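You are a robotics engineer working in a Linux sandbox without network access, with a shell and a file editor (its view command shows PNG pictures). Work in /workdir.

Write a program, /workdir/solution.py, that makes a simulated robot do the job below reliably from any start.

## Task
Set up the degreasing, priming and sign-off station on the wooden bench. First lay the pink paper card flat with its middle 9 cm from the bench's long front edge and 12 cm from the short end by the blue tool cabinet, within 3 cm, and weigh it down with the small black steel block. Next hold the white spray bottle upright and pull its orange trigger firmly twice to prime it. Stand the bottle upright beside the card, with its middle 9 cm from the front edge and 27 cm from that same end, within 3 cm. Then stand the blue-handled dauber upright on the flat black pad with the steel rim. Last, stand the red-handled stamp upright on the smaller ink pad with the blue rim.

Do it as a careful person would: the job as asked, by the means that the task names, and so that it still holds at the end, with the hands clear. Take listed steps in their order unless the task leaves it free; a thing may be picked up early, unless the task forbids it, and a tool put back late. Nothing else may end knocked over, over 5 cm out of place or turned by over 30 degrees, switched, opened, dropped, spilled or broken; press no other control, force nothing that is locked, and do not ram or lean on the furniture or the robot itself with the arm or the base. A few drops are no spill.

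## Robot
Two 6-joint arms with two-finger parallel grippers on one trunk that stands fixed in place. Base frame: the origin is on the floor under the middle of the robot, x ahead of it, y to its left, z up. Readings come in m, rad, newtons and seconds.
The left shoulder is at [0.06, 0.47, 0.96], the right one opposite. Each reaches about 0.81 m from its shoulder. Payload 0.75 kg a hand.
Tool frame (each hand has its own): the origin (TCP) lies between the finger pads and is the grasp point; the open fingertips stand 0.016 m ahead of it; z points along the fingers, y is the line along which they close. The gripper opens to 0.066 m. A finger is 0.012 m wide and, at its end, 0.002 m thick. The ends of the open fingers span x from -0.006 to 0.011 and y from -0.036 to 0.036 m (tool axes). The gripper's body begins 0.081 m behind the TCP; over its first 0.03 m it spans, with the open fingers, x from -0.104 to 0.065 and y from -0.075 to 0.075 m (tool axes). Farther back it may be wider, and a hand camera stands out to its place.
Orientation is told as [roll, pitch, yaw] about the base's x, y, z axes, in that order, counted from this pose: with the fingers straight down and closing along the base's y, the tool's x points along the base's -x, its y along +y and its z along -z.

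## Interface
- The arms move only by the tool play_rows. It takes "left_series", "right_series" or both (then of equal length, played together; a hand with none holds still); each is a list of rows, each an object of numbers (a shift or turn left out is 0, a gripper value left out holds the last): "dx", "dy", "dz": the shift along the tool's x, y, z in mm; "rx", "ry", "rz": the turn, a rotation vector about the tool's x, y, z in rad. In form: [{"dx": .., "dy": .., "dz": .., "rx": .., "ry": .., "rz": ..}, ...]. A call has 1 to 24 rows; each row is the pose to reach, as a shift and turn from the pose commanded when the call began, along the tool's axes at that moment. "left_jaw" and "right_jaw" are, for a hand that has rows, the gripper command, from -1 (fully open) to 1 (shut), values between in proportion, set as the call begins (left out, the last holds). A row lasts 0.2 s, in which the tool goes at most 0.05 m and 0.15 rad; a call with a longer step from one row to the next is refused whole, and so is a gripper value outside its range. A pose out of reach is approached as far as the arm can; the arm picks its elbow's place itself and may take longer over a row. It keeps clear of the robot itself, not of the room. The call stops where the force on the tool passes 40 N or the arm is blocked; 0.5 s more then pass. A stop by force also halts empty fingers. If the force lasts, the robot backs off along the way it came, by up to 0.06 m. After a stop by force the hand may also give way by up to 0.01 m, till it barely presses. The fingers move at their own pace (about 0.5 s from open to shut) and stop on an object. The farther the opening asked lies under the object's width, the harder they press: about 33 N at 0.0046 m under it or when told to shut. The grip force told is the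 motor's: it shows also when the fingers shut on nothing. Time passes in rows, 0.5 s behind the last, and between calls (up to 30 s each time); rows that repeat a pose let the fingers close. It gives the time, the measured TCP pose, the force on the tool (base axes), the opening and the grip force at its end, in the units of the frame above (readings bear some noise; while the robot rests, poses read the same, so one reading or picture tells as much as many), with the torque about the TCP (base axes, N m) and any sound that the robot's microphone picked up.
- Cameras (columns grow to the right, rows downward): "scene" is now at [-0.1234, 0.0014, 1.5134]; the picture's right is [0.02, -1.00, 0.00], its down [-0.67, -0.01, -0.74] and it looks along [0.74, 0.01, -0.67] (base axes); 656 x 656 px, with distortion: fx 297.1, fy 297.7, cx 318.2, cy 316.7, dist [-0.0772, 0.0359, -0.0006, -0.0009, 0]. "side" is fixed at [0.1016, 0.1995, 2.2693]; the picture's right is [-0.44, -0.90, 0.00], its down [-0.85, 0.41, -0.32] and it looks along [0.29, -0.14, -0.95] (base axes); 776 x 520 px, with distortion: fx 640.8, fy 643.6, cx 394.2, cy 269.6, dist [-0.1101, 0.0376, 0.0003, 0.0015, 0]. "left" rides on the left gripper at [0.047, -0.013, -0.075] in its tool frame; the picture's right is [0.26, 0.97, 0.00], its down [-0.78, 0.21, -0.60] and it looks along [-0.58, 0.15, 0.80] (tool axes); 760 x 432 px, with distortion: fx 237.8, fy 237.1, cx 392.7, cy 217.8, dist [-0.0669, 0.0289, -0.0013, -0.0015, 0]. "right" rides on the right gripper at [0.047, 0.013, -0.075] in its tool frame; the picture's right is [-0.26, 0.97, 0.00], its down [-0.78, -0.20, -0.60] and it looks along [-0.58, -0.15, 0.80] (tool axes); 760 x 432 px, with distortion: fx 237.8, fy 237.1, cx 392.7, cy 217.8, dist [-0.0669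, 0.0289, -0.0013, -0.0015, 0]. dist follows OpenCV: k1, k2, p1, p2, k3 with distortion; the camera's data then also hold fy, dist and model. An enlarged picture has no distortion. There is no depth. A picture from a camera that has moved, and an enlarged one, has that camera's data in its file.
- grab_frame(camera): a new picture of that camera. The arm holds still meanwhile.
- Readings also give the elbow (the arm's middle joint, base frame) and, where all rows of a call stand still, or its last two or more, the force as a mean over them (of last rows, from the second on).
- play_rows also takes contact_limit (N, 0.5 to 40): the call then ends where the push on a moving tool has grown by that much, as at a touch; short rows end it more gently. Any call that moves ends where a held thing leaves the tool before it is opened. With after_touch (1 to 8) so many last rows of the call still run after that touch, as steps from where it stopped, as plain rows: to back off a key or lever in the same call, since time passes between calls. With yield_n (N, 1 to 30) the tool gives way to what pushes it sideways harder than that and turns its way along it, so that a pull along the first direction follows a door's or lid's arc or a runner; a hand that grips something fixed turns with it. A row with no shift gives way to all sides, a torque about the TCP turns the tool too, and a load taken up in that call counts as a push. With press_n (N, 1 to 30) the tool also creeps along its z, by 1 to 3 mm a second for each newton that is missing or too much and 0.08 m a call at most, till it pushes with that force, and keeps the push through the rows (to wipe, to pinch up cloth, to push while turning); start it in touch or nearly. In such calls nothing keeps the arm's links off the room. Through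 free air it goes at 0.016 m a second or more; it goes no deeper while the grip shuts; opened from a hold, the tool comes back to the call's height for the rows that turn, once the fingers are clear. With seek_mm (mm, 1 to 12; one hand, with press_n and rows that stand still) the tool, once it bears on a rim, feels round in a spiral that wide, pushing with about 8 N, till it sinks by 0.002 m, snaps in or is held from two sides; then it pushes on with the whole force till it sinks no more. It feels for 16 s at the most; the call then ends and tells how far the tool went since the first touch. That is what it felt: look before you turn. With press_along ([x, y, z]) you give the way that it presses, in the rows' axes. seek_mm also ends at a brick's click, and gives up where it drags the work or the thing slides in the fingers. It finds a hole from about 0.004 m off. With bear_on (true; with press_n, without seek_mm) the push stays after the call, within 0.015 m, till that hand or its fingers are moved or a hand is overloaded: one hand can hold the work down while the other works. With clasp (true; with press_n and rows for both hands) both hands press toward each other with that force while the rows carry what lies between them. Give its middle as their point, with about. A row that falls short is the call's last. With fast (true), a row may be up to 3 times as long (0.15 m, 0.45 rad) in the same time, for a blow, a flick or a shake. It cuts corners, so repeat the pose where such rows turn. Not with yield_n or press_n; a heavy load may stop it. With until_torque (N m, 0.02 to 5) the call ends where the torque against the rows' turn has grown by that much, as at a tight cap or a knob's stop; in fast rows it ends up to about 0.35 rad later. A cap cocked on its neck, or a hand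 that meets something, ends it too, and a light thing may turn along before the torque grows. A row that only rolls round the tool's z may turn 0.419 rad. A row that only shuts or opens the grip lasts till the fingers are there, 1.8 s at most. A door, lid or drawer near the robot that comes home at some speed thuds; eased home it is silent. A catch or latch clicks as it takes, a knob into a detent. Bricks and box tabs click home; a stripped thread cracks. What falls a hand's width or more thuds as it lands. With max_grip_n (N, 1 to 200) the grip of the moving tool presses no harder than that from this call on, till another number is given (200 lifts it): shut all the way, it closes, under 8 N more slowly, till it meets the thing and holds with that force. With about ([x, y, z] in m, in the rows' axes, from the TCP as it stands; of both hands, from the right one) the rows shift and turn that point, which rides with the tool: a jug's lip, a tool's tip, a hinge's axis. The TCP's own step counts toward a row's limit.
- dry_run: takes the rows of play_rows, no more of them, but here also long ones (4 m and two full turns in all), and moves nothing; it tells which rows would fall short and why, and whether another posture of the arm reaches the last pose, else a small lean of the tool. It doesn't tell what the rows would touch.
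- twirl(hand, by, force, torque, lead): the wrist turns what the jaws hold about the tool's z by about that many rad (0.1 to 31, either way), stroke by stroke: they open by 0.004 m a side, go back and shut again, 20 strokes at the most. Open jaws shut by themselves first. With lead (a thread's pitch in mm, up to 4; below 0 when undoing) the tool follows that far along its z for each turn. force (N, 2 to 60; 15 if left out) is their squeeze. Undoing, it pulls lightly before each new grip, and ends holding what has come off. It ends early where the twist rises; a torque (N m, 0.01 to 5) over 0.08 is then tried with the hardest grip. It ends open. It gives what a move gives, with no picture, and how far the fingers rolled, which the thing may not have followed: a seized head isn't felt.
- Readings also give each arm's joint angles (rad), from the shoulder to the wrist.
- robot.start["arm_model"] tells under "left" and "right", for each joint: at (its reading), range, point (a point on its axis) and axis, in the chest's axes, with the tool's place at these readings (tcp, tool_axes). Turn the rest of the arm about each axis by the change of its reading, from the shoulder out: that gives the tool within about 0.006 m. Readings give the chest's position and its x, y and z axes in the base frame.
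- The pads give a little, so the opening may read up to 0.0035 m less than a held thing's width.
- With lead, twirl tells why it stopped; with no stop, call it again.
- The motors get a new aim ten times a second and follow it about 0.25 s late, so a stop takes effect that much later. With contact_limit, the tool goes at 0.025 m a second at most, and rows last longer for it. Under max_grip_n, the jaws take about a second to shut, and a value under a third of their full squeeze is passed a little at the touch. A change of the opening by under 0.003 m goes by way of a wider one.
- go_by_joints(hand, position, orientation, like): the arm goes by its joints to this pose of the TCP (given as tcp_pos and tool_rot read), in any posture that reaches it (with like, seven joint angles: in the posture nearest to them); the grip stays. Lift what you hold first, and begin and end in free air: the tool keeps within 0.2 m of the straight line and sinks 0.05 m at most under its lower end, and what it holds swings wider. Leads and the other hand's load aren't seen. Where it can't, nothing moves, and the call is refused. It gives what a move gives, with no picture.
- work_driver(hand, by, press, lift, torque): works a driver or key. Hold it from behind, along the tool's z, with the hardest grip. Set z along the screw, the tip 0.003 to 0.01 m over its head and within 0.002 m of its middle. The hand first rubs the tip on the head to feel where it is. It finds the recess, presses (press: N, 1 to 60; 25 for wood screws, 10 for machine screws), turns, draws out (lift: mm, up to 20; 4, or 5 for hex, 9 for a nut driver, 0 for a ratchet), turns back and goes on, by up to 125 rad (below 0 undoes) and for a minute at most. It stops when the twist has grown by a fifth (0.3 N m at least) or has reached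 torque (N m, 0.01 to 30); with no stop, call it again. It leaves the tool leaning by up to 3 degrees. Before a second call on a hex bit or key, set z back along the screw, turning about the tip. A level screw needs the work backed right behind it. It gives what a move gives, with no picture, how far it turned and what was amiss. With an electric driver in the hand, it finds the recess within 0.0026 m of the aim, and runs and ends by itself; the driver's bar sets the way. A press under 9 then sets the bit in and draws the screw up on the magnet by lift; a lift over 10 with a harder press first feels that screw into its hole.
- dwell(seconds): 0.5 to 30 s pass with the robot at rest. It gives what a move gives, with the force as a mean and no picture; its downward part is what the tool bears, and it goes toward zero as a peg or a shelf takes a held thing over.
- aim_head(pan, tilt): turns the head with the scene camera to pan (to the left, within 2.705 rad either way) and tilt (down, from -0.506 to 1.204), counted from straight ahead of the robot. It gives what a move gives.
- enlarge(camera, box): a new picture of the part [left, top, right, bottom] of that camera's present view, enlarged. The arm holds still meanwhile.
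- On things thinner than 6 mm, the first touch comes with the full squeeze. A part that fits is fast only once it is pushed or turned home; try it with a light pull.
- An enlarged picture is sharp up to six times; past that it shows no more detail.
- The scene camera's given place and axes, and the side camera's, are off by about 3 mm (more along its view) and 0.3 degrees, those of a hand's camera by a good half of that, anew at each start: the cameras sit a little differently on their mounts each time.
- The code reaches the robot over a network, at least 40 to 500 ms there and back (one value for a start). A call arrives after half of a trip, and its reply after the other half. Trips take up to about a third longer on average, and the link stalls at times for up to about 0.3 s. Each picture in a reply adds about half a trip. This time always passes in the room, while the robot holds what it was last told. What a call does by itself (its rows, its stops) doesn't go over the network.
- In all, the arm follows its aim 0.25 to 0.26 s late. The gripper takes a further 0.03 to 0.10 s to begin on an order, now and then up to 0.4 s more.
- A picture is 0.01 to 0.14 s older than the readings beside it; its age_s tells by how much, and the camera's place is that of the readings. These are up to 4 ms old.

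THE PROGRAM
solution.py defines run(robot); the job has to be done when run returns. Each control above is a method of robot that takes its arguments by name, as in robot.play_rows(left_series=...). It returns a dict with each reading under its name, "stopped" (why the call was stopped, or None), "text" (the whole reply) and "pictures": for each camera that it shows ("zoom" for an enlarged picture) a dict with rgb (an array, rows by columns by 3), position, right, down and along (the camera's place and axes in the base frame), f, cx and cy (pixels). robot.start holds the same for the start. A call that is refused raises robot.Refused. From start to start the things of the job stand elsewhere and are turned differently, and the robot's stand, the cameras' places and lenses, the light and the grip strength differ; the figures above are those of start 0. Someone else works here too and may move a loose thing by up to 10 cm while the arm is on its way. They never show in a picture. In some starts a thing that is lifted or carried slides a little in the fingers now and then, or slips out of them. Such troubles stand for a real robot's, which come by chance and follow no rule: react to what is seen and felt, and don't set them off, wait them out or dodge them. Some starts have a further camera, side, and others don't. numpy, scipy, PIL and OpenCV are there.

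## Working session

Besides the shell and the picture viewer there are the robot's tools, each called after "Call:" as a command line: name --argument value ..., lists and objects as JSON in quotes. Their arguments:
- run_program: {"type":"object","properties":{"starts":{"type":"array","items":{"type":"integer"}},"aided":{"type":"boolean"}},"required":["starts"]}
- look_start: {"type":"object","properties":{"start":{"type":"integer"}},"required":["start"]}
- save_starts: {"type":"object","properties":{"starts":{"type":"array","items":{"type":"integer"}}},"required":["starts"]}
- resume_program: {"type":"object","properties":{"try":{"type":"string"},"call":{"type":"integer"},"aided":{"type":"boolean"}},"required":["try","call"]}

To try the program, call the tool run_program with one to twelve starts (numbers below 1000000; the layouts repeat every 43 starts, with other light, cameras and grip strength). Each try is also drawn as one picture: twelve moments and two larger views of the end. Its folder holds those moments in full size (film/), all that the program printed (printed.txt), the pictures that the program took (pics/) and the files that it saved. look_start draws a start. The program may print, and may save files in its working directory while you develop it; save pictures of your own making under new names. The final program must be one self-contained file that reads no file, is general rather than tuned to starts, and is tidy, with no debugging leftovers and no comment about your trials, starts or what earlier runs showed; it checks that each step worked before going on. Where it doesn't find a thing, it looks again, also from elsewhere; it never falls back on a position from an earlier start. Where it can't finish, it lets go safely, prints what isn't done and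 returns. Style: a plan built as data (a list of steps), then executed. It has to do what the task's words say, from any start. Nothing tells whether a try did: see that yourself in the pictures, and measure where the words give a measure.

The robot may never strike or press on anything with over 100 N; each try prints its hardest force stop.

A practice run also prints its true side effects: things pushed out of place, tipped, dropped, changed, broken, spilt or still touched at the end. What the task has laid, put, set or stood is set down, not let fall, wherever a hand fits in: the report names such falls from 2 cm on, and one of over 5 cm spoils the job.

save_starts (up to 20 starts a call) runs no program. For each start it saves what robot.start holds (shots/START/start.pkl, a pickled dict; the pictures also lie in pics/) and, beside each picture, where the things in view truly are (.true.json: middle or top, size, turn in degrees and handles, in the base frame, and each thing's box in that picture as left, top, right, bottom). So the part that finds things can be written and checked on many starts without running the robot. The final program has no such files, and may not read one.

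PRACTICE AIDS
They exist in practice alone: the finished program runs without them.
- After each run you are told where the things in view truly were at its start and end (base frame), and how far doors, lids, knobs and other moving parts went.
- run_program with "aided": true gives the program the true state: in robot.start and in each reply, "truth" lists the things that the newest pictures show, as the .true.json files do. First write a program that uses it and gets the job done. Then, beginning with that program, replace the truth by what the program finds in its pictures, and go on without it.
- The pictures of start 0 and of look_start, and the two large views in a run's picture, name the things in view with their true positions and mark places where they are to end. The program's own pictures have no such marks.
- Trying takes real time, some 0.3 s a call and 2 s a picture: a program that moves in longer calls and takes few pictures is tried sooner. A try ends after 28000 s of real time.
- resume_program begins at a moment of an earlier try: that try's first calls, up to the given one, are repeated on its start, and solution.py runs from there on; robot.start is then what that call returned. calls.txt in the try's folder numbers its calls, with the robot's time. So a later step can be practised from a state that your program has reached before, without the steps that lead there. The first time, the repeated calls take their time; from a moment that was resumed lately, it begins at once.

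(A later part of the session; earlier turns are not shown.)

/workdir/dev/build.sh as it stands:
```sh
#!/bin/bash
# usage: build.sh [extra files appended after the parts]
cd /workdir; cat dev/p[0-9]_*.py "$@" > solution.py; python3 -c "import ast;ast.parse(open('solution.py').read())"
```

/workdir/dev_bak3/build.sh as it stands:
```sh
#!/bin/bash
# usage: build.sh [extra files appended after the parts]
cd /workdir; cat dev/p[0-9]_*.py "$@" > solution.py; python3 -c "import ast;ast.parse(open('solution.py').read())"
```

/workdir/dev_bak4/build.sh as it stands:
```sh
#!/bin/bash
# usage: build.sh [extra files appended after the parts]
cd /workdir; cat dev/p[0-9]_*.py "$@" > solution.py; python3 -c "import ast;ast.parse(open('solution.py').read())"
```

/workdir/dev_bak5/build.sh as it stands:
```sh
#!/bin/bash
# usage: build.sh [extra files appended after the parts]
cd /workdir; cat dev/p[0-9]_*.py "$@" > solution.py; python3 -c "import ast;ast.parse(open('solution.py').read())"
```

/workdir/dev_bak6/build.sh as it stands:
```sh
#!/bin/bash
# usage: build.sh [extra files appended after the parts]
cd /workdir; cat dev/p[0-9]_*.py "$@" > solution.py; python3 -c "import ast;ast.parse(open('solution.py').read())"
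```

Call:
run_program --starts '[178,179,180,181,182,183,184,185,186,187,188,189]' --aided true

```text
start 178: the program ran to its end; ended at 302 s after 197 calls; force stops 0; side effects: none; picture: runs/037_start178/film.png
truly, at the start (base frame, m): index card middle [0.456, -0.005, 0.901], turned -180.0 degrees; fitting bench top top [0.73, 0.9, 0.9], turned -90.0 degrees; setting block middle [0.495, -0.278, 0.912], turned 165.0 degrees; spray bottle middle [0.498, 0.101, 1.035], turned 90.0 degrees; spray bottle trigger middle [0.498, 0.065, 1.125], turned to -0.0 degrees (shut 0.0, open 20.0); primer dauber middle [0.493, 0.5, 0.942], turned -115.0 degrees; primer pad middle [0.474, 0.284, 0.909], turned 161.0 degrees; rubber stamp middle [0.614, -0.228, 0.939], turned -39.0 degrees; ink pad middle [0.478, -0.165, 0.907], turned -140.0 degrees; warming oven door middle [0.711, -0.084, 1.215], turned to 0.0 degrees (shut 0.0, open 110.0)
truly, at the end (base frame, m): index card middle [0.474, -0.195, 0.901], turned -179.0 degrees; fitting bench top top [0.73, 0.9, 0.9], turned -90.0 degrees; setting block middle [0.486, -0.209, 0.915], turned -150.0 degrees; spray bottle middle [0.475, -0.028, 1.035], turned 91.0 degrees; spray bottle trigger middle [0.475, -0.065, 1.125], turned to -0.0 degrees (shut 0.0, open 20.0); primer dauber middle [0.473, 0.283, 0.961], turned 160.0 degrees; primer pad middle [0.474, 0.284, 0.909], turned 160.0 degrees; rubber stamp middle [0.48, -0.122, 0.954], turned 10.0 degrees; ink pad middle [0.481, -0.123, 0.908], turned -161.0 degrees; plastic cup middle [0.5, 0.61, 0.95], turned -180.0 degrees; kitchen scale tare button middle [0.464, 0.775, 0.919], slid to -0.0 (shut 0.0, open 0.002); adhesive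 nozzle middle [0.64, 0.555, 0.93], turned -180.0 degrees
truly, parts that move: spray bottle trigger turns from 0 (shut) to 20 (open) degrees: -0 at the start, -0 to 20 on the way, -0 at the end; warming oven door turns from 0 (shut) to 110 (open) degrees: 0 at the start, 0 to 0 on the way, 0 at the end; kitchen scale tare button slides from 0 (shut) to 2 (open) mm: -0 at the start, -0 to -0 on the way, -0 at the end; warming oven heat dial turns from 0 (shut) to 270 (open) degrees: -0 at the start, -0 to -0 on the way, -0 at the end; right fitting bench drawer slides from 0 (shut) to 465 (open) mm: 0 at the start, 0 to 0 on the way, 0 at the end
All steps are done.

start 179: the program ran to its end; ended at 204 s after 144 calls; force stops 0; side effects: none; picture: runs/037_start179/film.png
truly, at the start (base frame, m): index card middle [0.44, -0.139, 0.901], turned 180.0 degrees; fitting bench top top [0.73, 0.85, 0.9], turned -90.0 degrees; setting block middle [0.465, -0.337, 0.912], turned -4.0 degrees; spray bottle middle [0.485, 0.002, 1.035], turned 90.0 degrees; spray bottle trigger middle [0.485, -0.034, 1.125], turned to -0.0 degrees (shut 0.0, open 20.0); primer dauber middle [0.511, 0.341, 0.942], turned -62.0 degrees; primer pad middle [0.49, 0.165, 0.909], turned -59.0 degrees; rubber stamp middle [0.618, -0.246, 0.939], turned -27.0 degrees; ink pad middle [0.636, -0.077, 0.907], turned -23.0 degrees; warming oven door middle [0.711, -0.134, 1.215], turned to 0.0 degrees (shut 0.0, open 110.0); warming oven heat dial middle [0.694, -0.24, 0.972], turned to -0.0 degrees (shut 0.0, open 270.0)
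truly, at the end (base frame, m): index card middle [0.475, -0.23, 0.901], turned 180.0 degrees; fitting bench top top [0.73, 0.85, 0.9], turned -90.0 degrees; setting block middle [0.478, -0.228, 0.915], turned 0.0 degrees; spray bottle middle [0.471, -0.065, 1.035], turned 98.0 degrees; spray bottle trigger middle [0.476, -0.101, 1.125], turned to -0.0 degrees (shut 0.0, open 20.0); primer dauber middle [0.489, 0.162, 0.961], turned -67.0 degrees; primer pad middle [0.49, 0.165, 0.909], turned -59.0 degrees; rubber stamp middle [0.637, -0.078, 0.953], turned -22.0 degrees; ink pad middle [0.636, -0.077, 0.907], turned -23.0 degrees; plastic cup middle [0.5, 0.56, 0.95], turned 180.0 degrees; kitchen scale tare button middle [0.464, 0.725, 0.919], slid to -0.0 (shut 0.0, open 0.002); adhesive nozzle middle [0.64, 0.505, 0.93], turned 180.0 degrees; kitchen scale middle [0.55, 0.78, 0.909], turned -90.0 degrees
truly, parts that move: spray bottle trigger turns from 0 (shut) to 20 (open) degrees: -0 at the start, -0 to 20 on the way, -0 at the end; warming oven door turns from 0 (shut) to 110 (open) degrees: 0 at the start, 0 to 0 on the way, 0 at the end; warming oven heat dial turns from 0 (shut) to 270 (open) degrees: -0 at the start, -0 to -0 on the way, -0 at the end; kitchen scale tare button slides from 0 (shut) to 2 (open) mm: -0 at the start, -0 to -0 on the way, -0 at the end; right fitting bench drawer slides from 0 (shut) to 465 (open) mm: 0 at the start, 0 to 0 on the way, 0 at the end
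All steps are done.

start 180: the program ran to its end; ended at 279 s after 187 calls; force stops 0; side effects: none; picture: runs/037_start180/film.png
truly, at the start (base frame, m): index card middle [0.567, -0.18, 0.901], turned -180.0 degrees; fitting bench top top [0.83, 0.75, 0.9], turned -90.0 degrees; setting block middle [0.53, -0.42, 0.912], turned -180.0 degrees; spray bottle middle [0.522, -0.082, 1.035], turned 90.0 degrees; spray bottle trigger middle [0.522, -0.118, 1.125], turned to -0.0 degrees (shut 0.0, open 20.0); primer dauber middle [0.544, 0.274, 0.942], turned 59.0 degrees; primer pad middle [0.572, 0.152, 0.909], turned -117.0 degrees; rubber stamp middle [0.565, -0.301, 0.939], turned 125.0 degrees; ink pad middle [0.733, -0.234, 0.907], turned -83.0 degrees; plastic cup middle [0.6, 0.46, 0.95], turned -180.0 degrees; kitchen scale tare button middle [0.564, 0.625, 0.919], slid to -0.0 (shut 0.0, open 0.002); kitchen scale middle [0.65, 0.68, 0.909], turned -90.0 degrees; adhesive nozzle middle [0.74, 0.405, 0.93], turned -180.0 degrees; adhesive nozzle middle [0.77, 0.485, 0.93], turned -180.0 degrees
truly, at the end (base frame, m): index card middle [0.574, -0.327, 0.901], turned 178.0 degrees; fitting bench top top [0.83, 0.75, 0.9], turned -90.0 degrees; setting block middle [0.577, -0.329, 0.915], turned 180.0 degrees; spray bottle middle [0.572, -0.181, 1.035], turned 91.0 degrees; spray bottle trigger middle [0.573, -0.218, 1.125], turned to -0.0 degrees (shut 0.0, open 20.0); primer dauber middle [0.57, 0.152, 0.961], turned 62.0 degrees; primer pad middle [0.572, 0.152, 0.909], turned -117.0 degrees; rubber stamp middle [0.736, -0.234, 0.953], turned 121.0 degrees; ink pad middle [0.733, -0.233, 0.907], turned -83.0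 degrees; kitchen scale tare button middle [0.564, 0.625, 0.919], slid to -0.0 (shut 0.0, open 0.002); plastic cup middle [0.6, 0.46, 0.95], turned -180.0 degrees
truly, parts that move: spray bottle trigger turns from 0 (shut) to 20 (open) degrees: -0 at the start, -0 to 20 on the way, -0 at the end; kitchen scale tare button slides from 0 (shut) to 2 (open) mm: -0 at the start, -0 to -0 on the way, -0 at the end; warming oven heat dial turns from 0 (shut) to 270 (open) degrees: -0 at the start, -0 to -0 on the way, -0 at the end; warming oven door turns from 0 (shut) to 110 (open) degrees: 0 at the start, 0 to 0 on the way, 0 at the end; right fitting bench drawer slides from 0 (shut) to 465 (open) mm: 0 at the start, 0 to 0 on the way, 0 at the end
Planning anew: the card is not where it was.
All steps are done.

start 181: the program ran to its end; ended at 280 s after 184 calls; force stops 0; side effects: none; picture: runs/037_start181/film.png
truly, at the start (base frame, m): index card middle [0.434, -0.218, 0.901], turned 180.0 degrees; fitting bench top top [0.73, 0.75, 0.9], turned -90.0 degrees; setting block middle [0.43, -0.42, 0.912], turned 180.0 degrees; spray bottle middle [0.427, -0.023, 1.035], turned 90.0 degrees; spray bottle trigger middle [0.427, -0.059, 1.125], turned to -0.0 degrees (shut 0.0, open 20.0); primer dauber middle [0.487, 0.369, 0.942], turned 170.0 degrees; primer pad middle [0.451, 0.137, 0.909], turned -49.0 degrees; rubber stamp middle [0.409, -0.353, 0.939], turned 79.0 degrees; ink pad middle [0.558, -0.408, 0.907], turned -74.0 degrees; plastic cup middle [0.5, 0.46, 0.95], turned 180.0 degrees; kitchen scale tare button middle [0.464, 0.625, 0.919], slid to -0.0 (shut 0.0, open 0.002); adhesive nozzle middle [0.64, 0.405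, 0.93], turned 180.0 degrees; kitchen scale middle [0.55, 0.68, 0.909], turned -90.0 degrees; adhesive nozzle middle [0.67, 0.485, 0.93], turned 180.0 degrees; warming oven door middle [0.711, -0.234, 1.215], turned to 0.0 degrees (shut 0.0, open 110.0); sponge middle [0.7, 0.3, 0.916]
truly, at the end (base frame, m): index card middle [0.476, -0.325, 0.901], turned 178.0 degrees; fitting bench top top [0.73, 0.75, 0.9], turned -90.0 degrees; setting block middle [0.476, -0.327, 0.915], turned 178.0 degrees; spray bottle middle [0.476, -0.179, 1.035], turned 83.0 degrees; spray bottle trigger middle [0.472, -0.215, 1.125], turned to -0.0 degrees (shut 0.0, open 20.0); primer dauber middle [0.449, 0.138, 0.961], turned 127.0 degrees; primer pad middle [0.451, 0.137, 0.909], turned -49.0 degrees; rubber stamp middle [0.561, -0.408, 0.953], turned 107.0 degrees; ink pad middle [0.559, -0.408, 0.907], turned -74.0 degrees; kitchen scale tare button middle [0.464, 0.625, 0.919], slid to -0.0 (shut 0.0, open 0.002); plastic cup middle [0.5, 0.46, 0.95], turned 180.0 degrees; kitchen scale middle [0.55, 0.68, 0.909], turned -90.0 degrees
truly, parts that move: spray bottle trigger turns from 0 (shut) to 20 (open) degrees: -0 at the start, -0 to 20 on the way, -0 at the end; kitchen scale tare button slides from 0 (shut) to 2 (open) mm: -0 at the start, -0 to -0 on the way, -0 at the end; warming oven door turns from 0 (shut) to 110 (open) degrees: 0 at the start, 0 to 0 on the way, 0 at the end; warming oven heat dial turns from 0 (shut) to 270 (open) degrees: -0 at the start, -0 to -0 on the way, -0 at the end; right fitting bench drawer slides from 0 (shut) to 465 (open) mm: 0 at the start, 0 to 0 on the way, 0 at the end
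All steps are done.

start 182: the program ran to its end; ended at 247 s after 167 calls; force stops 0; side effects: none; picture: runs/037_start182/film.png
truly, at the start (base frame, m): index card middle [0.434, -0.118, 0.901], turned -180.0 degrees; fitting bench top top [0.73, 0.85, 0.9], turned -90.0 degrees; setting block middle [0.452, -0.328, 0.912], turned 0.0 degrees; spray bottle middle [0.459, -0.001, 1.035], turned 90.0 degrees; spray bottle trigger middle [0.459, -0.037, 1.125], turned to -0.0 degrees (shut 0.0, open 20.0); primer dauber middle [0.548, 0.402, 0.942], turned 69.0 degrees; primer pad middle [0.432, 0.185, 0.909], turned -53.0 degrees; rubber stamp middle [0.48, -0.215, 0.939], turned 24.0 degrees; ink pad middle [0.614, -0.239, 0.907], turned 5.0 degrees
truly, at the end (base frame, m): index card middle [0.473, -0.227, 0.901], turned 179.0 degrees; fitting bench top top [0.73, 0.85, 0.9], turned -90.0 degrees; setting block middle [0.478, -0.225, 0.915], turned -2.0 degrees; spray bottle middle [0.473, -0.068, 1.035], turned 83.0 degrees; spray bottle trigger middle [0.468, -0.105, 1.125], turned to -0.0 degrees (shut 0.0, open 20.0); primer dauber middle [0.432, 0.185, 0.961], turned 98.0 degrees; primer pad middle [0.432, 0.185, 0.909], turned -53.0 degrees; rubber stamp middle [0.615, -0.239, 0.953], turned 3.0 degrees; ink pad middle [0.614, -0.239, 0.907], turned 4.0 degrees; plastic cup middle [0.5, 0.56, 0.95], turned -180.0 degrees; kitchen scale tare button middle [0.464, 0.725, 0.919], slid to -0.0 (shut 0.0, open 0.002); adhesive nozzle middle [0.64, 0.505, 0.93], turned -180.0 degrees; kitchen scale middle [0.55, 0.78, 0.909], turned -90.0 degrees
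truly, parts that move: spray bottle trigger turns from 0 (shut) to 20 (open) degrees: -0 at the start, -0 to 20 on the way, -0 at the end; kitchen scale tare button slides from 0 (shut) to 2 (open) mm: -0 at the start, -0 to -0 on the way, -0 at the end; warming oven door turns from 0 (shut) to 110 (open) degrees: 0 at the start, 0 to 0 on the way, 0 at the end; warming oven heat dial turns from 0 (shut) to 270 (open) degrees: -0 at the start, -0 to -0 on the way, -0 at the end; right fitting bench drawer slides from 0 (shut) to 465 (open) mm: 0 at the start, 0 to 0 on the way, 0 at the end
All steps are done.

start 183: the program ran to its end; ended at 306 s after 196 calls; force stops 0; side effects: none; picture: runs/037_start183/film.png
truly, at the start (base frame, m): index card middle [0.493, -0.178, 0.901], turned -180.0 degrees; fitting bench top top [0.78, 0.85, 0.9], turned -90.0 degrees; setting block middle [0.48, -0.32, 0.912], turned -180.0 degrees; spray bottle middle [0.502, 0.031, 1.035], turned 90.0 degrees; spray bottle trigger middle [0.502, -0.005, 1.125], turned to -0.0 degrees (shut 0.0, open 20.0); primer dauber middle [0.512, 0.333, 0.942], turned 152.0 degrees; primer pad middle [0.51, 0.221, 0.909], turned 30.0 degrees; rubber stamp middle [0.519, -0.271, 0.939], turned -3.0 degrees; ink pad middle [0.702, -0.175, 0.907], turned -67.0 degrees
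truly, at the end (base frame, m): index card middle [0.526, -0.214, 0.901], turned 179.0 degrees; fitting bench top top [0.78, 0.85, 0.9], turned -90.0 degrees; setting block middle [0.529, -0.214, 0.915], turned -179.0 degrees; spray bottle middle [0.531, -0.084, 1.035], turned 93.0 degrees; spray bottle trigger middle [0.534, -0.12, 1.125], turned to -0.0 degrees (shut 0.0, open 20.0); primer dauber middle [0.51, 0.221, 0.961], turned -167.0 degrees; primer pad middle [0.51, 0.221, 0.909], turned 30.0 degrees; rubber stamp middle [0.704, -0.174, 0.953], turned -33.0 degrees; ink pad middle [0.702, -0.175, 0.907], turned -67.0 degrees; plastic cup middle [0.55, 0.56, 0.95], turned -180.0 degrees; kitchen scale tare button middle [0.514, 0.725, 0.919], slid to -0.0 (shut 0.0, open 0.002)
truly, parts that move: spray bottle trigger turns from 0 (shut) to 20 (open) degrees: -0 at the start, -0 to 20 on the way, -0 at the end; kitchen scale tare button slides from 0 (shut) to 2 (open) mm: -0 at the start, -0 to -0 on the way, -0 at the end; right fitting bench drawer slides from 0 (shut) to 465 (open) mm: 0 at the start, 0 to 0 on the way, 0 at the end; warming oven heat dial turns from 0 (shut) to 270 (open) degrees: -0 at the start, -0 to -0 on the way, -0 at the end; warming oven door turns from 0 (shut) to 110 (open) degrees: 0 at the start, 0 to 0 on the way, 0 at the end
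Setback: the bottle has slid down in the fingers.
All steps are done.

start 184: the program ran to its end; ended at 275 s after 180 calls; force stops 0; side effects: none; picture: runs/037_start184/film.png
truly, at the start (base frame, m): index card middle [0.431, -0.214, 0.901], turned 180.0 degrees; fitting bench top top [0.73, 0.8, 0.9], turned -90.0 degrees; setting block middle [0.466, -0.381, 0.912], turned 107.0 degrees; spray bottle middle [0.44, -0.043, 1.035], turned 90.0 degrees; spray bottle trigger middle [0.44, -0.079, 1.125], turned to -0.0 degrees (shut 0.0, open 20.0); primer dauber middle [0.501, 0.254, 0.942], turned 130.0 degrees; primer pad middle [0.508, 0.112, 0.909], turned -81.0 degrees; rubber stamp middle [0.598, -0.354, 0.939], turned 121.0 degrees; ink pad middle [0.563, -0.238, 0.907], turned 174.0 degrees; warming oven door middle [0.711, -0.184, 1.215], turned to 0.0 degrees (shut 0.0, open 110.0); warming oven heat dial middle [0.694, -0.29, 0.972], turned to -0.0 degrees (shut 0.0, open 270.0); measuring jug middle [0.68, 0.19, 0.972], turned 20.0 degrees
truly, at the end (base frame, m): index card middle [0.457, -0.279, 0.901], turned 180.0 degrees; fitting bench top top [0.73, 0.8, 0.9], turned -90.0 degrees; setting block middle [0.461, -0.279, 0.915], turned 119.0 degrees; spray bottle middle [0.467, -0.113, 1.035], turned 84.0 degrees; spray bottle trigger middle [0.464, -0.15, 1.125], turned to -0.0 degrees (shut 0.0, open 20.0); primer dauber middle [0.506, 0.109, 0.961], turned 99.0 degrees; primer pad middle [0.508, 0.112, 0.909], turned -81.0 degrees; rubber stamp middle [0.589, -0.235, 0.953], turned 148.0 degrees; ink pad middle [0.589, -0.237, 0.907], turned 173.0 degrees; plastic cup middle [0.5, 0.51, 0.95], turned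 180.0 degrees; kitchen scale tare button middle [0.464, 0.675, 0.919], slid to -0.0 (shut 0.0, open 0.002); kitchen scale middle [0.55, 0.73, 0.909], turned -90.0 degrees; adhesive nozzle middle [0.64, 0.455, 0.93], turned 180.0 degrees
truly, parts that move: spray bottle trigger turns from 0 (shut) to 20 (open) degrees: -0 at the start, -0 to 20 on the way, -0 at the end; warming oven door turns from 0 (shut) to 110 (open) degrees: 0 at the start, 0 to 0 on the way, 0 at the end; warming oven heat dial turns from 0 (shut) to 270 (open) degrees: -0 at the start, -0 to -0 on the way, -0 at the end; kitchen scale tare button slides from 0 (shut) to 2 (open) mm: -0 at the start, -0 to -0 on the way, -0 at the end; right fitting bench drawer slides from 0 (shut) to 465 (open) mm: 0 at the start, 0 to 0 on the way, 0 at the end
All steps are done.

start 185: the program ran to its end; ended at 288 s after 186 calls; force stops 0; side effects: none; picture: runs/037_start185/film.png
truly, at the start (base frame, m): index card middle [0.494, -0.172, 0.901], turned -180.0 degrees; fitting bench top top [0.73, 0.75, 0.9], turned -90.0 degrees; setting block middle [0.457, -0.433, 0.912], turned -118.0 degrees; spray bottle middle [0.46, -0.02, 1.035], turned 90.0 degrees; spray bottle trigger middle [0.46, -0.056, 1.125], turned to -0.0 degrees (shut 0.0, open 20.0); primer dauber middle [0.486, 0.361, 0.942], turned 172.0 degrees; primer pad middle [0.428, 0.221, 0.909], turned 102.0 degrees; rubber stamp middle [0.448, -0.344, 0.939], turned 90.0 degrees; ink pad middle [0.663, -0.192, 0.907], turned -54.0 degrees; plastic cup middle [0.5, 0.46, 0.95], turned -180.0 degrees; kitchen scale tare button middle [0.464, 0.625, 0.919], slid to -0.0 (shut 0.0, open 0.002);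 adhesive nozzle middle [0.64, 0.405, 0.93], turned -180.0 degrees; kitchen scale middle [0.55, 0.68, 0.909], turned -90.0 degrees; adhesive nozzle middle [0.67, 0.485, 0.93], turned -180.0 degrees; sponge middle [0.7, 0.3, 0.916]; adhesive nozzle middle [0.745, 0.43, 0.93], turned -180.0 degrees
truly, at the end (base frame, m): index card middle [0.475, -0.331, 0.901], turned 178.0 degrees; fitting bench top top [0.73, 0.75, 0.9], turned -90.0 degrees; setting block middle [0.476, -0.328, 0.915], turned -122.0 degrees; spray bottle middle [0.476, -0.185, 1.035], turned 93.0 degrees; spray bottle trigger middle [0.478, -0.221, 1.125], turned to -0.0 degrees (shut 0.0, open 20.0); primer dauber middle [0.43, 0.221, 0.961], turned 112.0 degrees; primer pad middle [0.428, 0.221, 0.909], turned 102.0 degrees; rubber stamp middle [0.666, -0.194, 0.953], turned 106.0 degrees; ink pad middle [0.664, -0.192, 0.907], turned -55.0 degrees; kitchen scale tare button middle [0.464, 0.625, 0.919], slid to -0.0 (shut 0.0, open 0.002); plastic cup middle [0.5, 0.46, 0.95], turned -180.0 degrees; kitchen scale middle [0.55, 0.68, 0.909], turned -90.0 degrees
truly, parts that move: spray bottle trigger turns from 0 (shut) to 20 (open) degrees: -0 at the start, -0 to 20 on the way, -0 at the end; kitchen scale tare button slides from 0 (shut) to 2 (open) mm: -0 at the start, -0 to -0 on the way, -0 at the end; warming oven door turns from 0 (shut) to 110 (open) degrees: 0 at the start, 0 to 0 on the way, 0 at the end; warming oven heat dial turns from 0 (shut) to 270 (open) degrees: -0 at the start, -0 to -0 on the way, -0 at the end; right fitting bench drawer slides from 0 (shut) to 465 (open) mm: 0 at the start, 0 to 0 on the way, 0 at the end
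All steps are done.

start 186: the program ran to its end; ended at 258 s after 163 calls; force stops 0; side effects: none; picture: runs/037_start186/film.png
truly, at the start (base frame, m): index card middle [0.472, -0.143, 0.901], turned 180.0 degrees; fitting bench top top [0.73, 0.85, 0.9], turned -90.0 degrees; setting block middle [0.45, -0.328, 0.912], turned -23.0 degrees; spray bottle middle [0.436, -0.012, 1.035], turned 90.0 degrees; spray bottle trigger middle [0.436, -0.048, 1.125], turned to -0.0 degrees (shut 0.0, open 20.0); primer dauber middle [0.489, 0.313, 0.942], turned 18.0 degrees; primer pad middle [0.491, 0.157, 0.909], turned -23.0 degrees; rubber stamp middle [0.44, -0.255, 0.939], turned 70.0 degrees; ink pad middle [0.653, -0.266, 0.907], turned -167.0 degrees; warming oven door middle [0.711, -0.134, 1.215], turned to 0.0 degrees (shut 0.0, open 110.0); warming oven heat dial middle [0.694, -0.24, 0.972], turned to -0.0 degrees (shut 0.0, open 270.0)
truly, at the end (base frame, m): index card middle [0.472, -0.236, 0.901], turned -179.0 degrees; fitting bench top top [0.73, 0.85, 0.9], turned -90.0 degrees; setting block middle [0.473, -0.233, 0.915], turned -28.0 degrees; spray bottle middle [0.477, -0.089, 1.035], turned 100.0 degrees; spray bottle trigger middle [0.483, -0.126, 1.125], turned to -0.0 degrees (shut 0.0, open 20.0); primer dauber middle [0.489, 0.156, 0.961], turned -27.0 degrees; primer pad middle [0.491, 0.157, 0.909], turned -23.0 degrees; rubber stamp middle [0.648, -0.267, 0.953], turned 74.0 degrees; ink pad middle [0.654, -0.266, 0.907], turned -167.0 degrees; plastic cup middle [0.5, 0.56, 0.95], turned 180.0 degrees; kitchen scale tare button middle [0.464, 0.725, 0.919], slid to -0.0 (shut 0.0, open 0.002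); kitchen scale middle [0.55, 0.78, 0.909], turned -90.0 degrees; adhesive nozzle middle [0.64, 0.505, 0.93], turned 180.0 degrees
truly, parts that move: spray bottle trigger turns from 0 (shut) to 20 (open) degrees: -0 at the start, -0 to 20 on the way, -0 at the end; warming oven door turns from 0 (shut) to 110 (open) degrees: 0 at the start, 0 to 0 on the way, 0 at the end; warming oven heat dial turns from 0 (shut) to 270 (open) degrees: -0 at the start, -0 to -0 on the way, -0 at the end; kitchen scale tare button slides from 0 (shut) to 2 (open) mm: -0 at the start, -0 to -0 on the way, -0 at the end; right fitting bench drawer slides from 0 (shut) to 465 (open) mm: 0 at the start, 0 to 0 on the way, 0 at the end
All steps are done.

start 187: the program ran to its end; ended at 289 s after 189 calls; force stops 0; side effects: none; picture: runs/037_start187/film.png
truly, at the start (base frame, m): index card middle [0.476, -0.173, 0.901], turned -180.0 degrees; fitting bench top top [0.78, 0.8, 0.9], turned -90.0 degrees; setting block middle [0.461, -0.386, 0.912], turned 176.0 degrees; spray bottle middle [0.505, -0.059, 1.035], turned 90.0 degrees; spray bottle trigger middle [0.505, -0.095, 1.125], turned to -0.0 degrees (shut 0.0, open 20.0); primer dauber middle [0.535, 0.388, 0.942], turned -134.0 degrees; primer pad middle [0.529, 0.276, 0.909], turned 117.0 degrees; rubber stamp middle [0.579, -0.267, 0.939], turned 56.0 degrees; ink pad middle [0.689, -0.165, 0.907], turned 39.0 degrees
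truly, at the end (base frame, m): index card middle [0.522, -0.278, 0.901], turned 179.0 degrees; fitting bench top top [0.78, 0.8, 0.9], turned -90.0 degrees; setting block middle [0.519, -0.277, 0.915], turned -179.0 degrees; spray bottle middle [0.529, -0.13, 1.035], turned 88.0 degrees; spray bottle trigger middle [0.527, -0.167, 1.125], turned to -0.0 degrees (shut 0.0, open 20.0); primer dauber middle [0.529, 0.274, 0.961], turned 155.0 degrees; primer pad middle [0.529, 0.276, 0.909], turned 117.0 degrees; rubber stamp middle [0.69, -0.161, 0.953], turned 46.0 degrees; ink pad middle [0.689, -0.166, 0.907], turned 39.0 degrees; plastic cup middle [0.55, 0.51, 0.95], turned -180.0 degrees; kitchen scale tare button middle [0.514, 0.675, 0.919], slid to -0.0 (shut 0.0, open 0.002)
truly, parts that move: spray bottle trigger turns from 0 (shut) to 20 (open) degrees: -0 at the start, -0 to 20 on the way, -0 at the end; kitchen scale tare button slides from 0 (shut) to 2 (open) mm: -0 at the start, -0 to -0 on the way, -0 at the end; warming oven door turns from 0 (shut) to 110 (open) degrees: 0 at the start, 0 to 0 on the way, 0 at the end; warming oven heat dial turns from 0 (shut) to 270 (open) degrees: -0 at the start, -0 to -0 on the way, -0 at the end; right fitting bench drawer slides from 0 (shut) to 465 (open) mm: 0 at the start, 0 to 0 on the way, 0 at the end
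All steps are done.

start 188: the program ran to its end; ended at 249 s after 140 calls; force stops 0; side effects: none; picture: runs/037_start188/film.png
truly, at the start (base frame, m): index card middle [0.43, -0.101, 0.901], turned 180.0 degrees; fitting bench top top [0.73, 0.85, 0.9], turned -90.0 degrees; setting block middle [0.462, -0.322, 0.912], turned -8.0 degrees; spray bottle middle [0.41, 0.062, 1.035], turned 90.0 degrees; spray bottle trigger middle [0.41, 0.026, 1.125], turned to -0.0 degrees (shut 0.0, open 20.0); primer dauber middle [0.519, 0.322, 0.942], turned 23.0 degrees; primer pad middle [0.445, 0.204, 0.909], turned 4.0 degrees; rubber stamp middle [0.606, -0.248, 0.939], turned -94.0 degrees; ink pad middle [0.58, -0.143, 0.907], turned 95.0 degrees
truly, at the end (base frame, m): index card middle [0.473, -0.229, 0.901], turned 180.0 degrees; fitting bench top top [0.73, 0.85, 0.9], turned -90.0 degrees; setting block middle [0.477, -0.228, 0.915], turned 0.0 degrees; spray bottle middle [0.481, -0.081, 1.035], turned 109.0 degrees; spray bottle trigger middle [0.493, -0.116, 1.125], turned to -0.0 degrees (shut 0.0, open 20.0); primer dauber middle [0.442, 0.203, 0.961], turned 4.0 degrees; primer pad middle [0.445, 0.204, 0.909], turned 4.0 degrees; rubber stamp middle [0.581, -0.142, 0.953], turned -85.0 degrees; ink pad middle [0.58, -0.143, 0.907], turned 95.0 degrees; plastic cup middle [0.5, 0.56, 0.95], turned 180.0 degrees; kitchen scale tare button middle [0.464, 0.725, 0.919], slid to -0.0 (shut 0.0, open 0.002); adhesive nozzle middle [0.64, 0.505, 0.93], turned 180.0 degrees; kitchen scale middle [0.55, 0.78, 0.909], turned -90.0 degrees
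truly, parts that move: spray bottle trigger turns from 0 (shut) to 20 (open) degrees: -0 at the start, -0 to 20 on the way, -0 at the end; kitchen scale tare button slides from 0 (shut) to 2 (open) mm: -0 at the start, -0 to -0 on the way, -0 at the end; warming oven heat dial turns from 0 (shut) to 270 (open) degrees: -0 at the start, -0 to -0 on the way, -0 at the end; warming oven door turns from 0 (shut) to 110 (open) degrees: 0 at the start, 0 to 0 on the way, 0 at the end; right fitting bench drawer slides from 0 (shut) to 465 (open) mm: 0 at the start, 0 to 0 on the way, 0 at the end
All steps are done.

start 189: the program ran to its end; ended at 224 s after 149 calls; force stops 0; side effects: none; picture: runs/037_start189/film.png
truly, at the start (base frame, m): index card middle [0.394, 0.008, 0.901], turned -180.0 degrees; setting block middle [0.38, -0.17, 0.912], turned -180.0 degrees; spray bottle middle [0.446, 0.17, 1.035], turned 90.0 degrees; spray bottle trigger middle [0.446, 0.134, 1.125], turned to -0.0 degrees (shut 0.0, open 20.0); primer dauber middle [0.364, 0.448, 0.942], turned 77.0 degrees; primer pad middle [0.448, 0.3, 0.909], turned -140.0 degrees; rubber stamp middle [0.591, -0.165, 0.939], turned -145.0 degrees; ink pad middle [0.563, 0.04, 0.907], turned 57.0 degrees; measuring jug middle [0.63, 0.39, 0.972], turned 20.0 degrees; warming oven door middle [0.661, 0.016, 1.215], turned to 0.0 degrees (shut 0.0, open 110.0); right fitting bench drawer middle [0.547, 0.261, 0.777], slid to 0.0 (shut 0.0, open 0.465)
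truly, at the end (base frame, m): index card middle [0.425, -0.08, 0.901], turned -180.0 degrees; setting block middle [0.427, -0.078, 0.915], turned -179.0 degrees; spray bottle middle [0.423, 0.084, 1.035], turned 84.0 degrees; spray bottle trigger middle [0.419, 0.048, 1.125], turned to -0.0 degrees (shut 0.0, open 20.0); primer dauber middle [0.449, 0.3, 0.961], turned 41.0 degrees; primer pad middle [0.448, 0.3, 0.909], turned -140.0 degrees; rubber stamp middle [0.565, 0.041, 0.953], turned -138.0 degrees; ink pad middle [0.563, 0.04, 0.907], turned 57.0 degrees; plastic cup middle [0.45, 0.71, 0.95], turned -180.0 degrees; adhesive nozzle middle [0.59, 0.655, 0.93], turned -180.0 degrees; measuring jug middle [0.63, 0.39, 0.972], turned 20.0 degrees; kitchen scale tare button middle [0.414, 0.875, 0.919], slid to -0.0 (shut 0.0, open 0.002); sponge middle [0.65, 0.55, 0.916]
truly, parts that move: spray bottle trigger turns from 0 (shut) to 20 (open) degrees: -0 at the start, -0 to 20 on the way, -0 at the end; warming oven door turns from 0 (shut) to 110 (open) degrees: 0 at the start, 0 to 0 on the way, 0 at the end; right fitting bench drawer slides from 0 (shut) to 465 (open) mm: 0 at the start, 0 to 0 on the way, 0 at the end; kitchen scale tare button slides from 0 (shut) to 2 (open) mm: -0 at the start, -0 to -0 on the way, -0 at the end; warming oven heat dial turns from 0 (shut) to 270 (open) degrees: -0 at the start, -0 to -0 on the way, -0 at the end
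All steps are done.
```

```bash
cd /workdir; ls runs | tail -3; grep -c "_G\[" solution.py; grep -n "least_turn" dev/p[0-9]_*.py | cut -c1-140; for r in runs/037_*; do echo "$r unmatched $(grep -c UNMATCHED $r/trace.txt) flips $(grep -c -E 'moved .*\] -?1[5-8][0-9] true' $r/trace.txt) $(grep TROUBLE $r/trace.txt | cut -c1-80 | tr '\n' '|')"; done; grep -B8 -m1 TROUBLE runs/037_start180/trace.txt | cut -c1-170
```

```text
037_start187
037_start188
037_start189
18
dev/p3_things.py:43:    def least_turn(self, start, end):
dev/p3_things.py:236:    pose = upright(pose.p, guess.yaw + thing.least_turn(guess, pose))
dev/p7_steps.py:37:    distance, angle = length((thing.pose.p - thing.home.p)[:2]), thing.least_turn(thing.pose, thing.home)
dev/p7_steps.py:48:    yaws = thing.pose.yaw + thing.least_turn(thing.pose, thing.home) + np.array([-0.36, -0.18, 0, 0.18, 0.36])
runs/037_start178 unmatched 2 flips 0 
runs/037_start179 unmatched 1 flips 0 
runs/037_start180 unmatched 6 flips 0 [42] TROUBLE the card is not where it was|
runs/037_start181 unmatched 6 flips 0 
runs/037_start182 unmatched 1 flips 0 
runs/037_start183 unmatched 0 flips 0 [90] TROUBLE the bottle has slid down in the fingers|
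runs/037_start184 unmatched 1 flips 0 
runs/037_start185 unmatched 1 flips 0 
runs/037_start186 unmatched 5 flips 0 
runs/037_start187 unmatched 3 flips 0 
runs/037_start188 unmatched 3 flips 0 
runs/037_start189 unmatched 1 flips 0 
[39] look right  fix [-0.8  0.5 -0.2] [ 0.   0.1 -0.2] err [  8.  -5.   2. -13. -44.   5.  -8.  -2.  -2.] cam 11.4 0.5
[39]   hand card seen (0.99, 0.84) moved [-1.4  1.9] 0 true [-2.1 -0. ]
[40] play r 3  t 64.5 F [-17.2, -6.6, -0.4] gap 0.0323 0.0  
[40]    at [ 560.7 -210.7   36.4] miss [1.3 0.2 1.9] [-0.3 -0.4 -0.2] dq [  2.  -1.  -5. -10.  -3.   9.] lead [  3.   4.  -1.  -6. -11.   3.]
[41] look right UNMATCHED fix [0. 0. 0.] [0. 0. 0.] err [  8.  -5.   2. -13. -44.   5.  -8.  -2.  -2.] cam 11.5 0.2
[41]   hand card gone (0.32, 0.81) moved [0. 0.] 0 true [-10.1  76. ]
[42]   head card gone (0.12, 0.58) moved [0. 0.] 0 true [-10.1  76. ]
[42]   search card head [ 577.9 -260.   900. ] true (array([ 575., -256.,  901.]), 0)
[42] TROUBLE the card is not where it was
```

```bash
cd /workdir; mkdir -p dev_bak8 && cp dev/p[0-9]_*.py dev_bak8/; bash dev/build.sh; grep -c -E "_G\[|truth|pickle" solution.py; tail -18 solution.py; md5sum solution.py
```

```text
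0
    raise Trouble("there were too many setbacks")


def run(robot):
    room = Room(robot)
    try:
        room.survey()
        carry_out_plan(room)
    except Exception as trouble:
        print(f"Stopping: {trouble}.")
        for _ in range(3):
            try:
                clear_hands(room)
                break
            except Trouble as further:
                print(f"While clearing the hands: {further}.")
    undone = [step.words for step in PLAN if not is_done(room, step)]
    print("Not done: " + "; ".join(undone) + "." if undone else "All steps are done.")
4550190ecf2729642ace749707cfe9a2  solution.py
```

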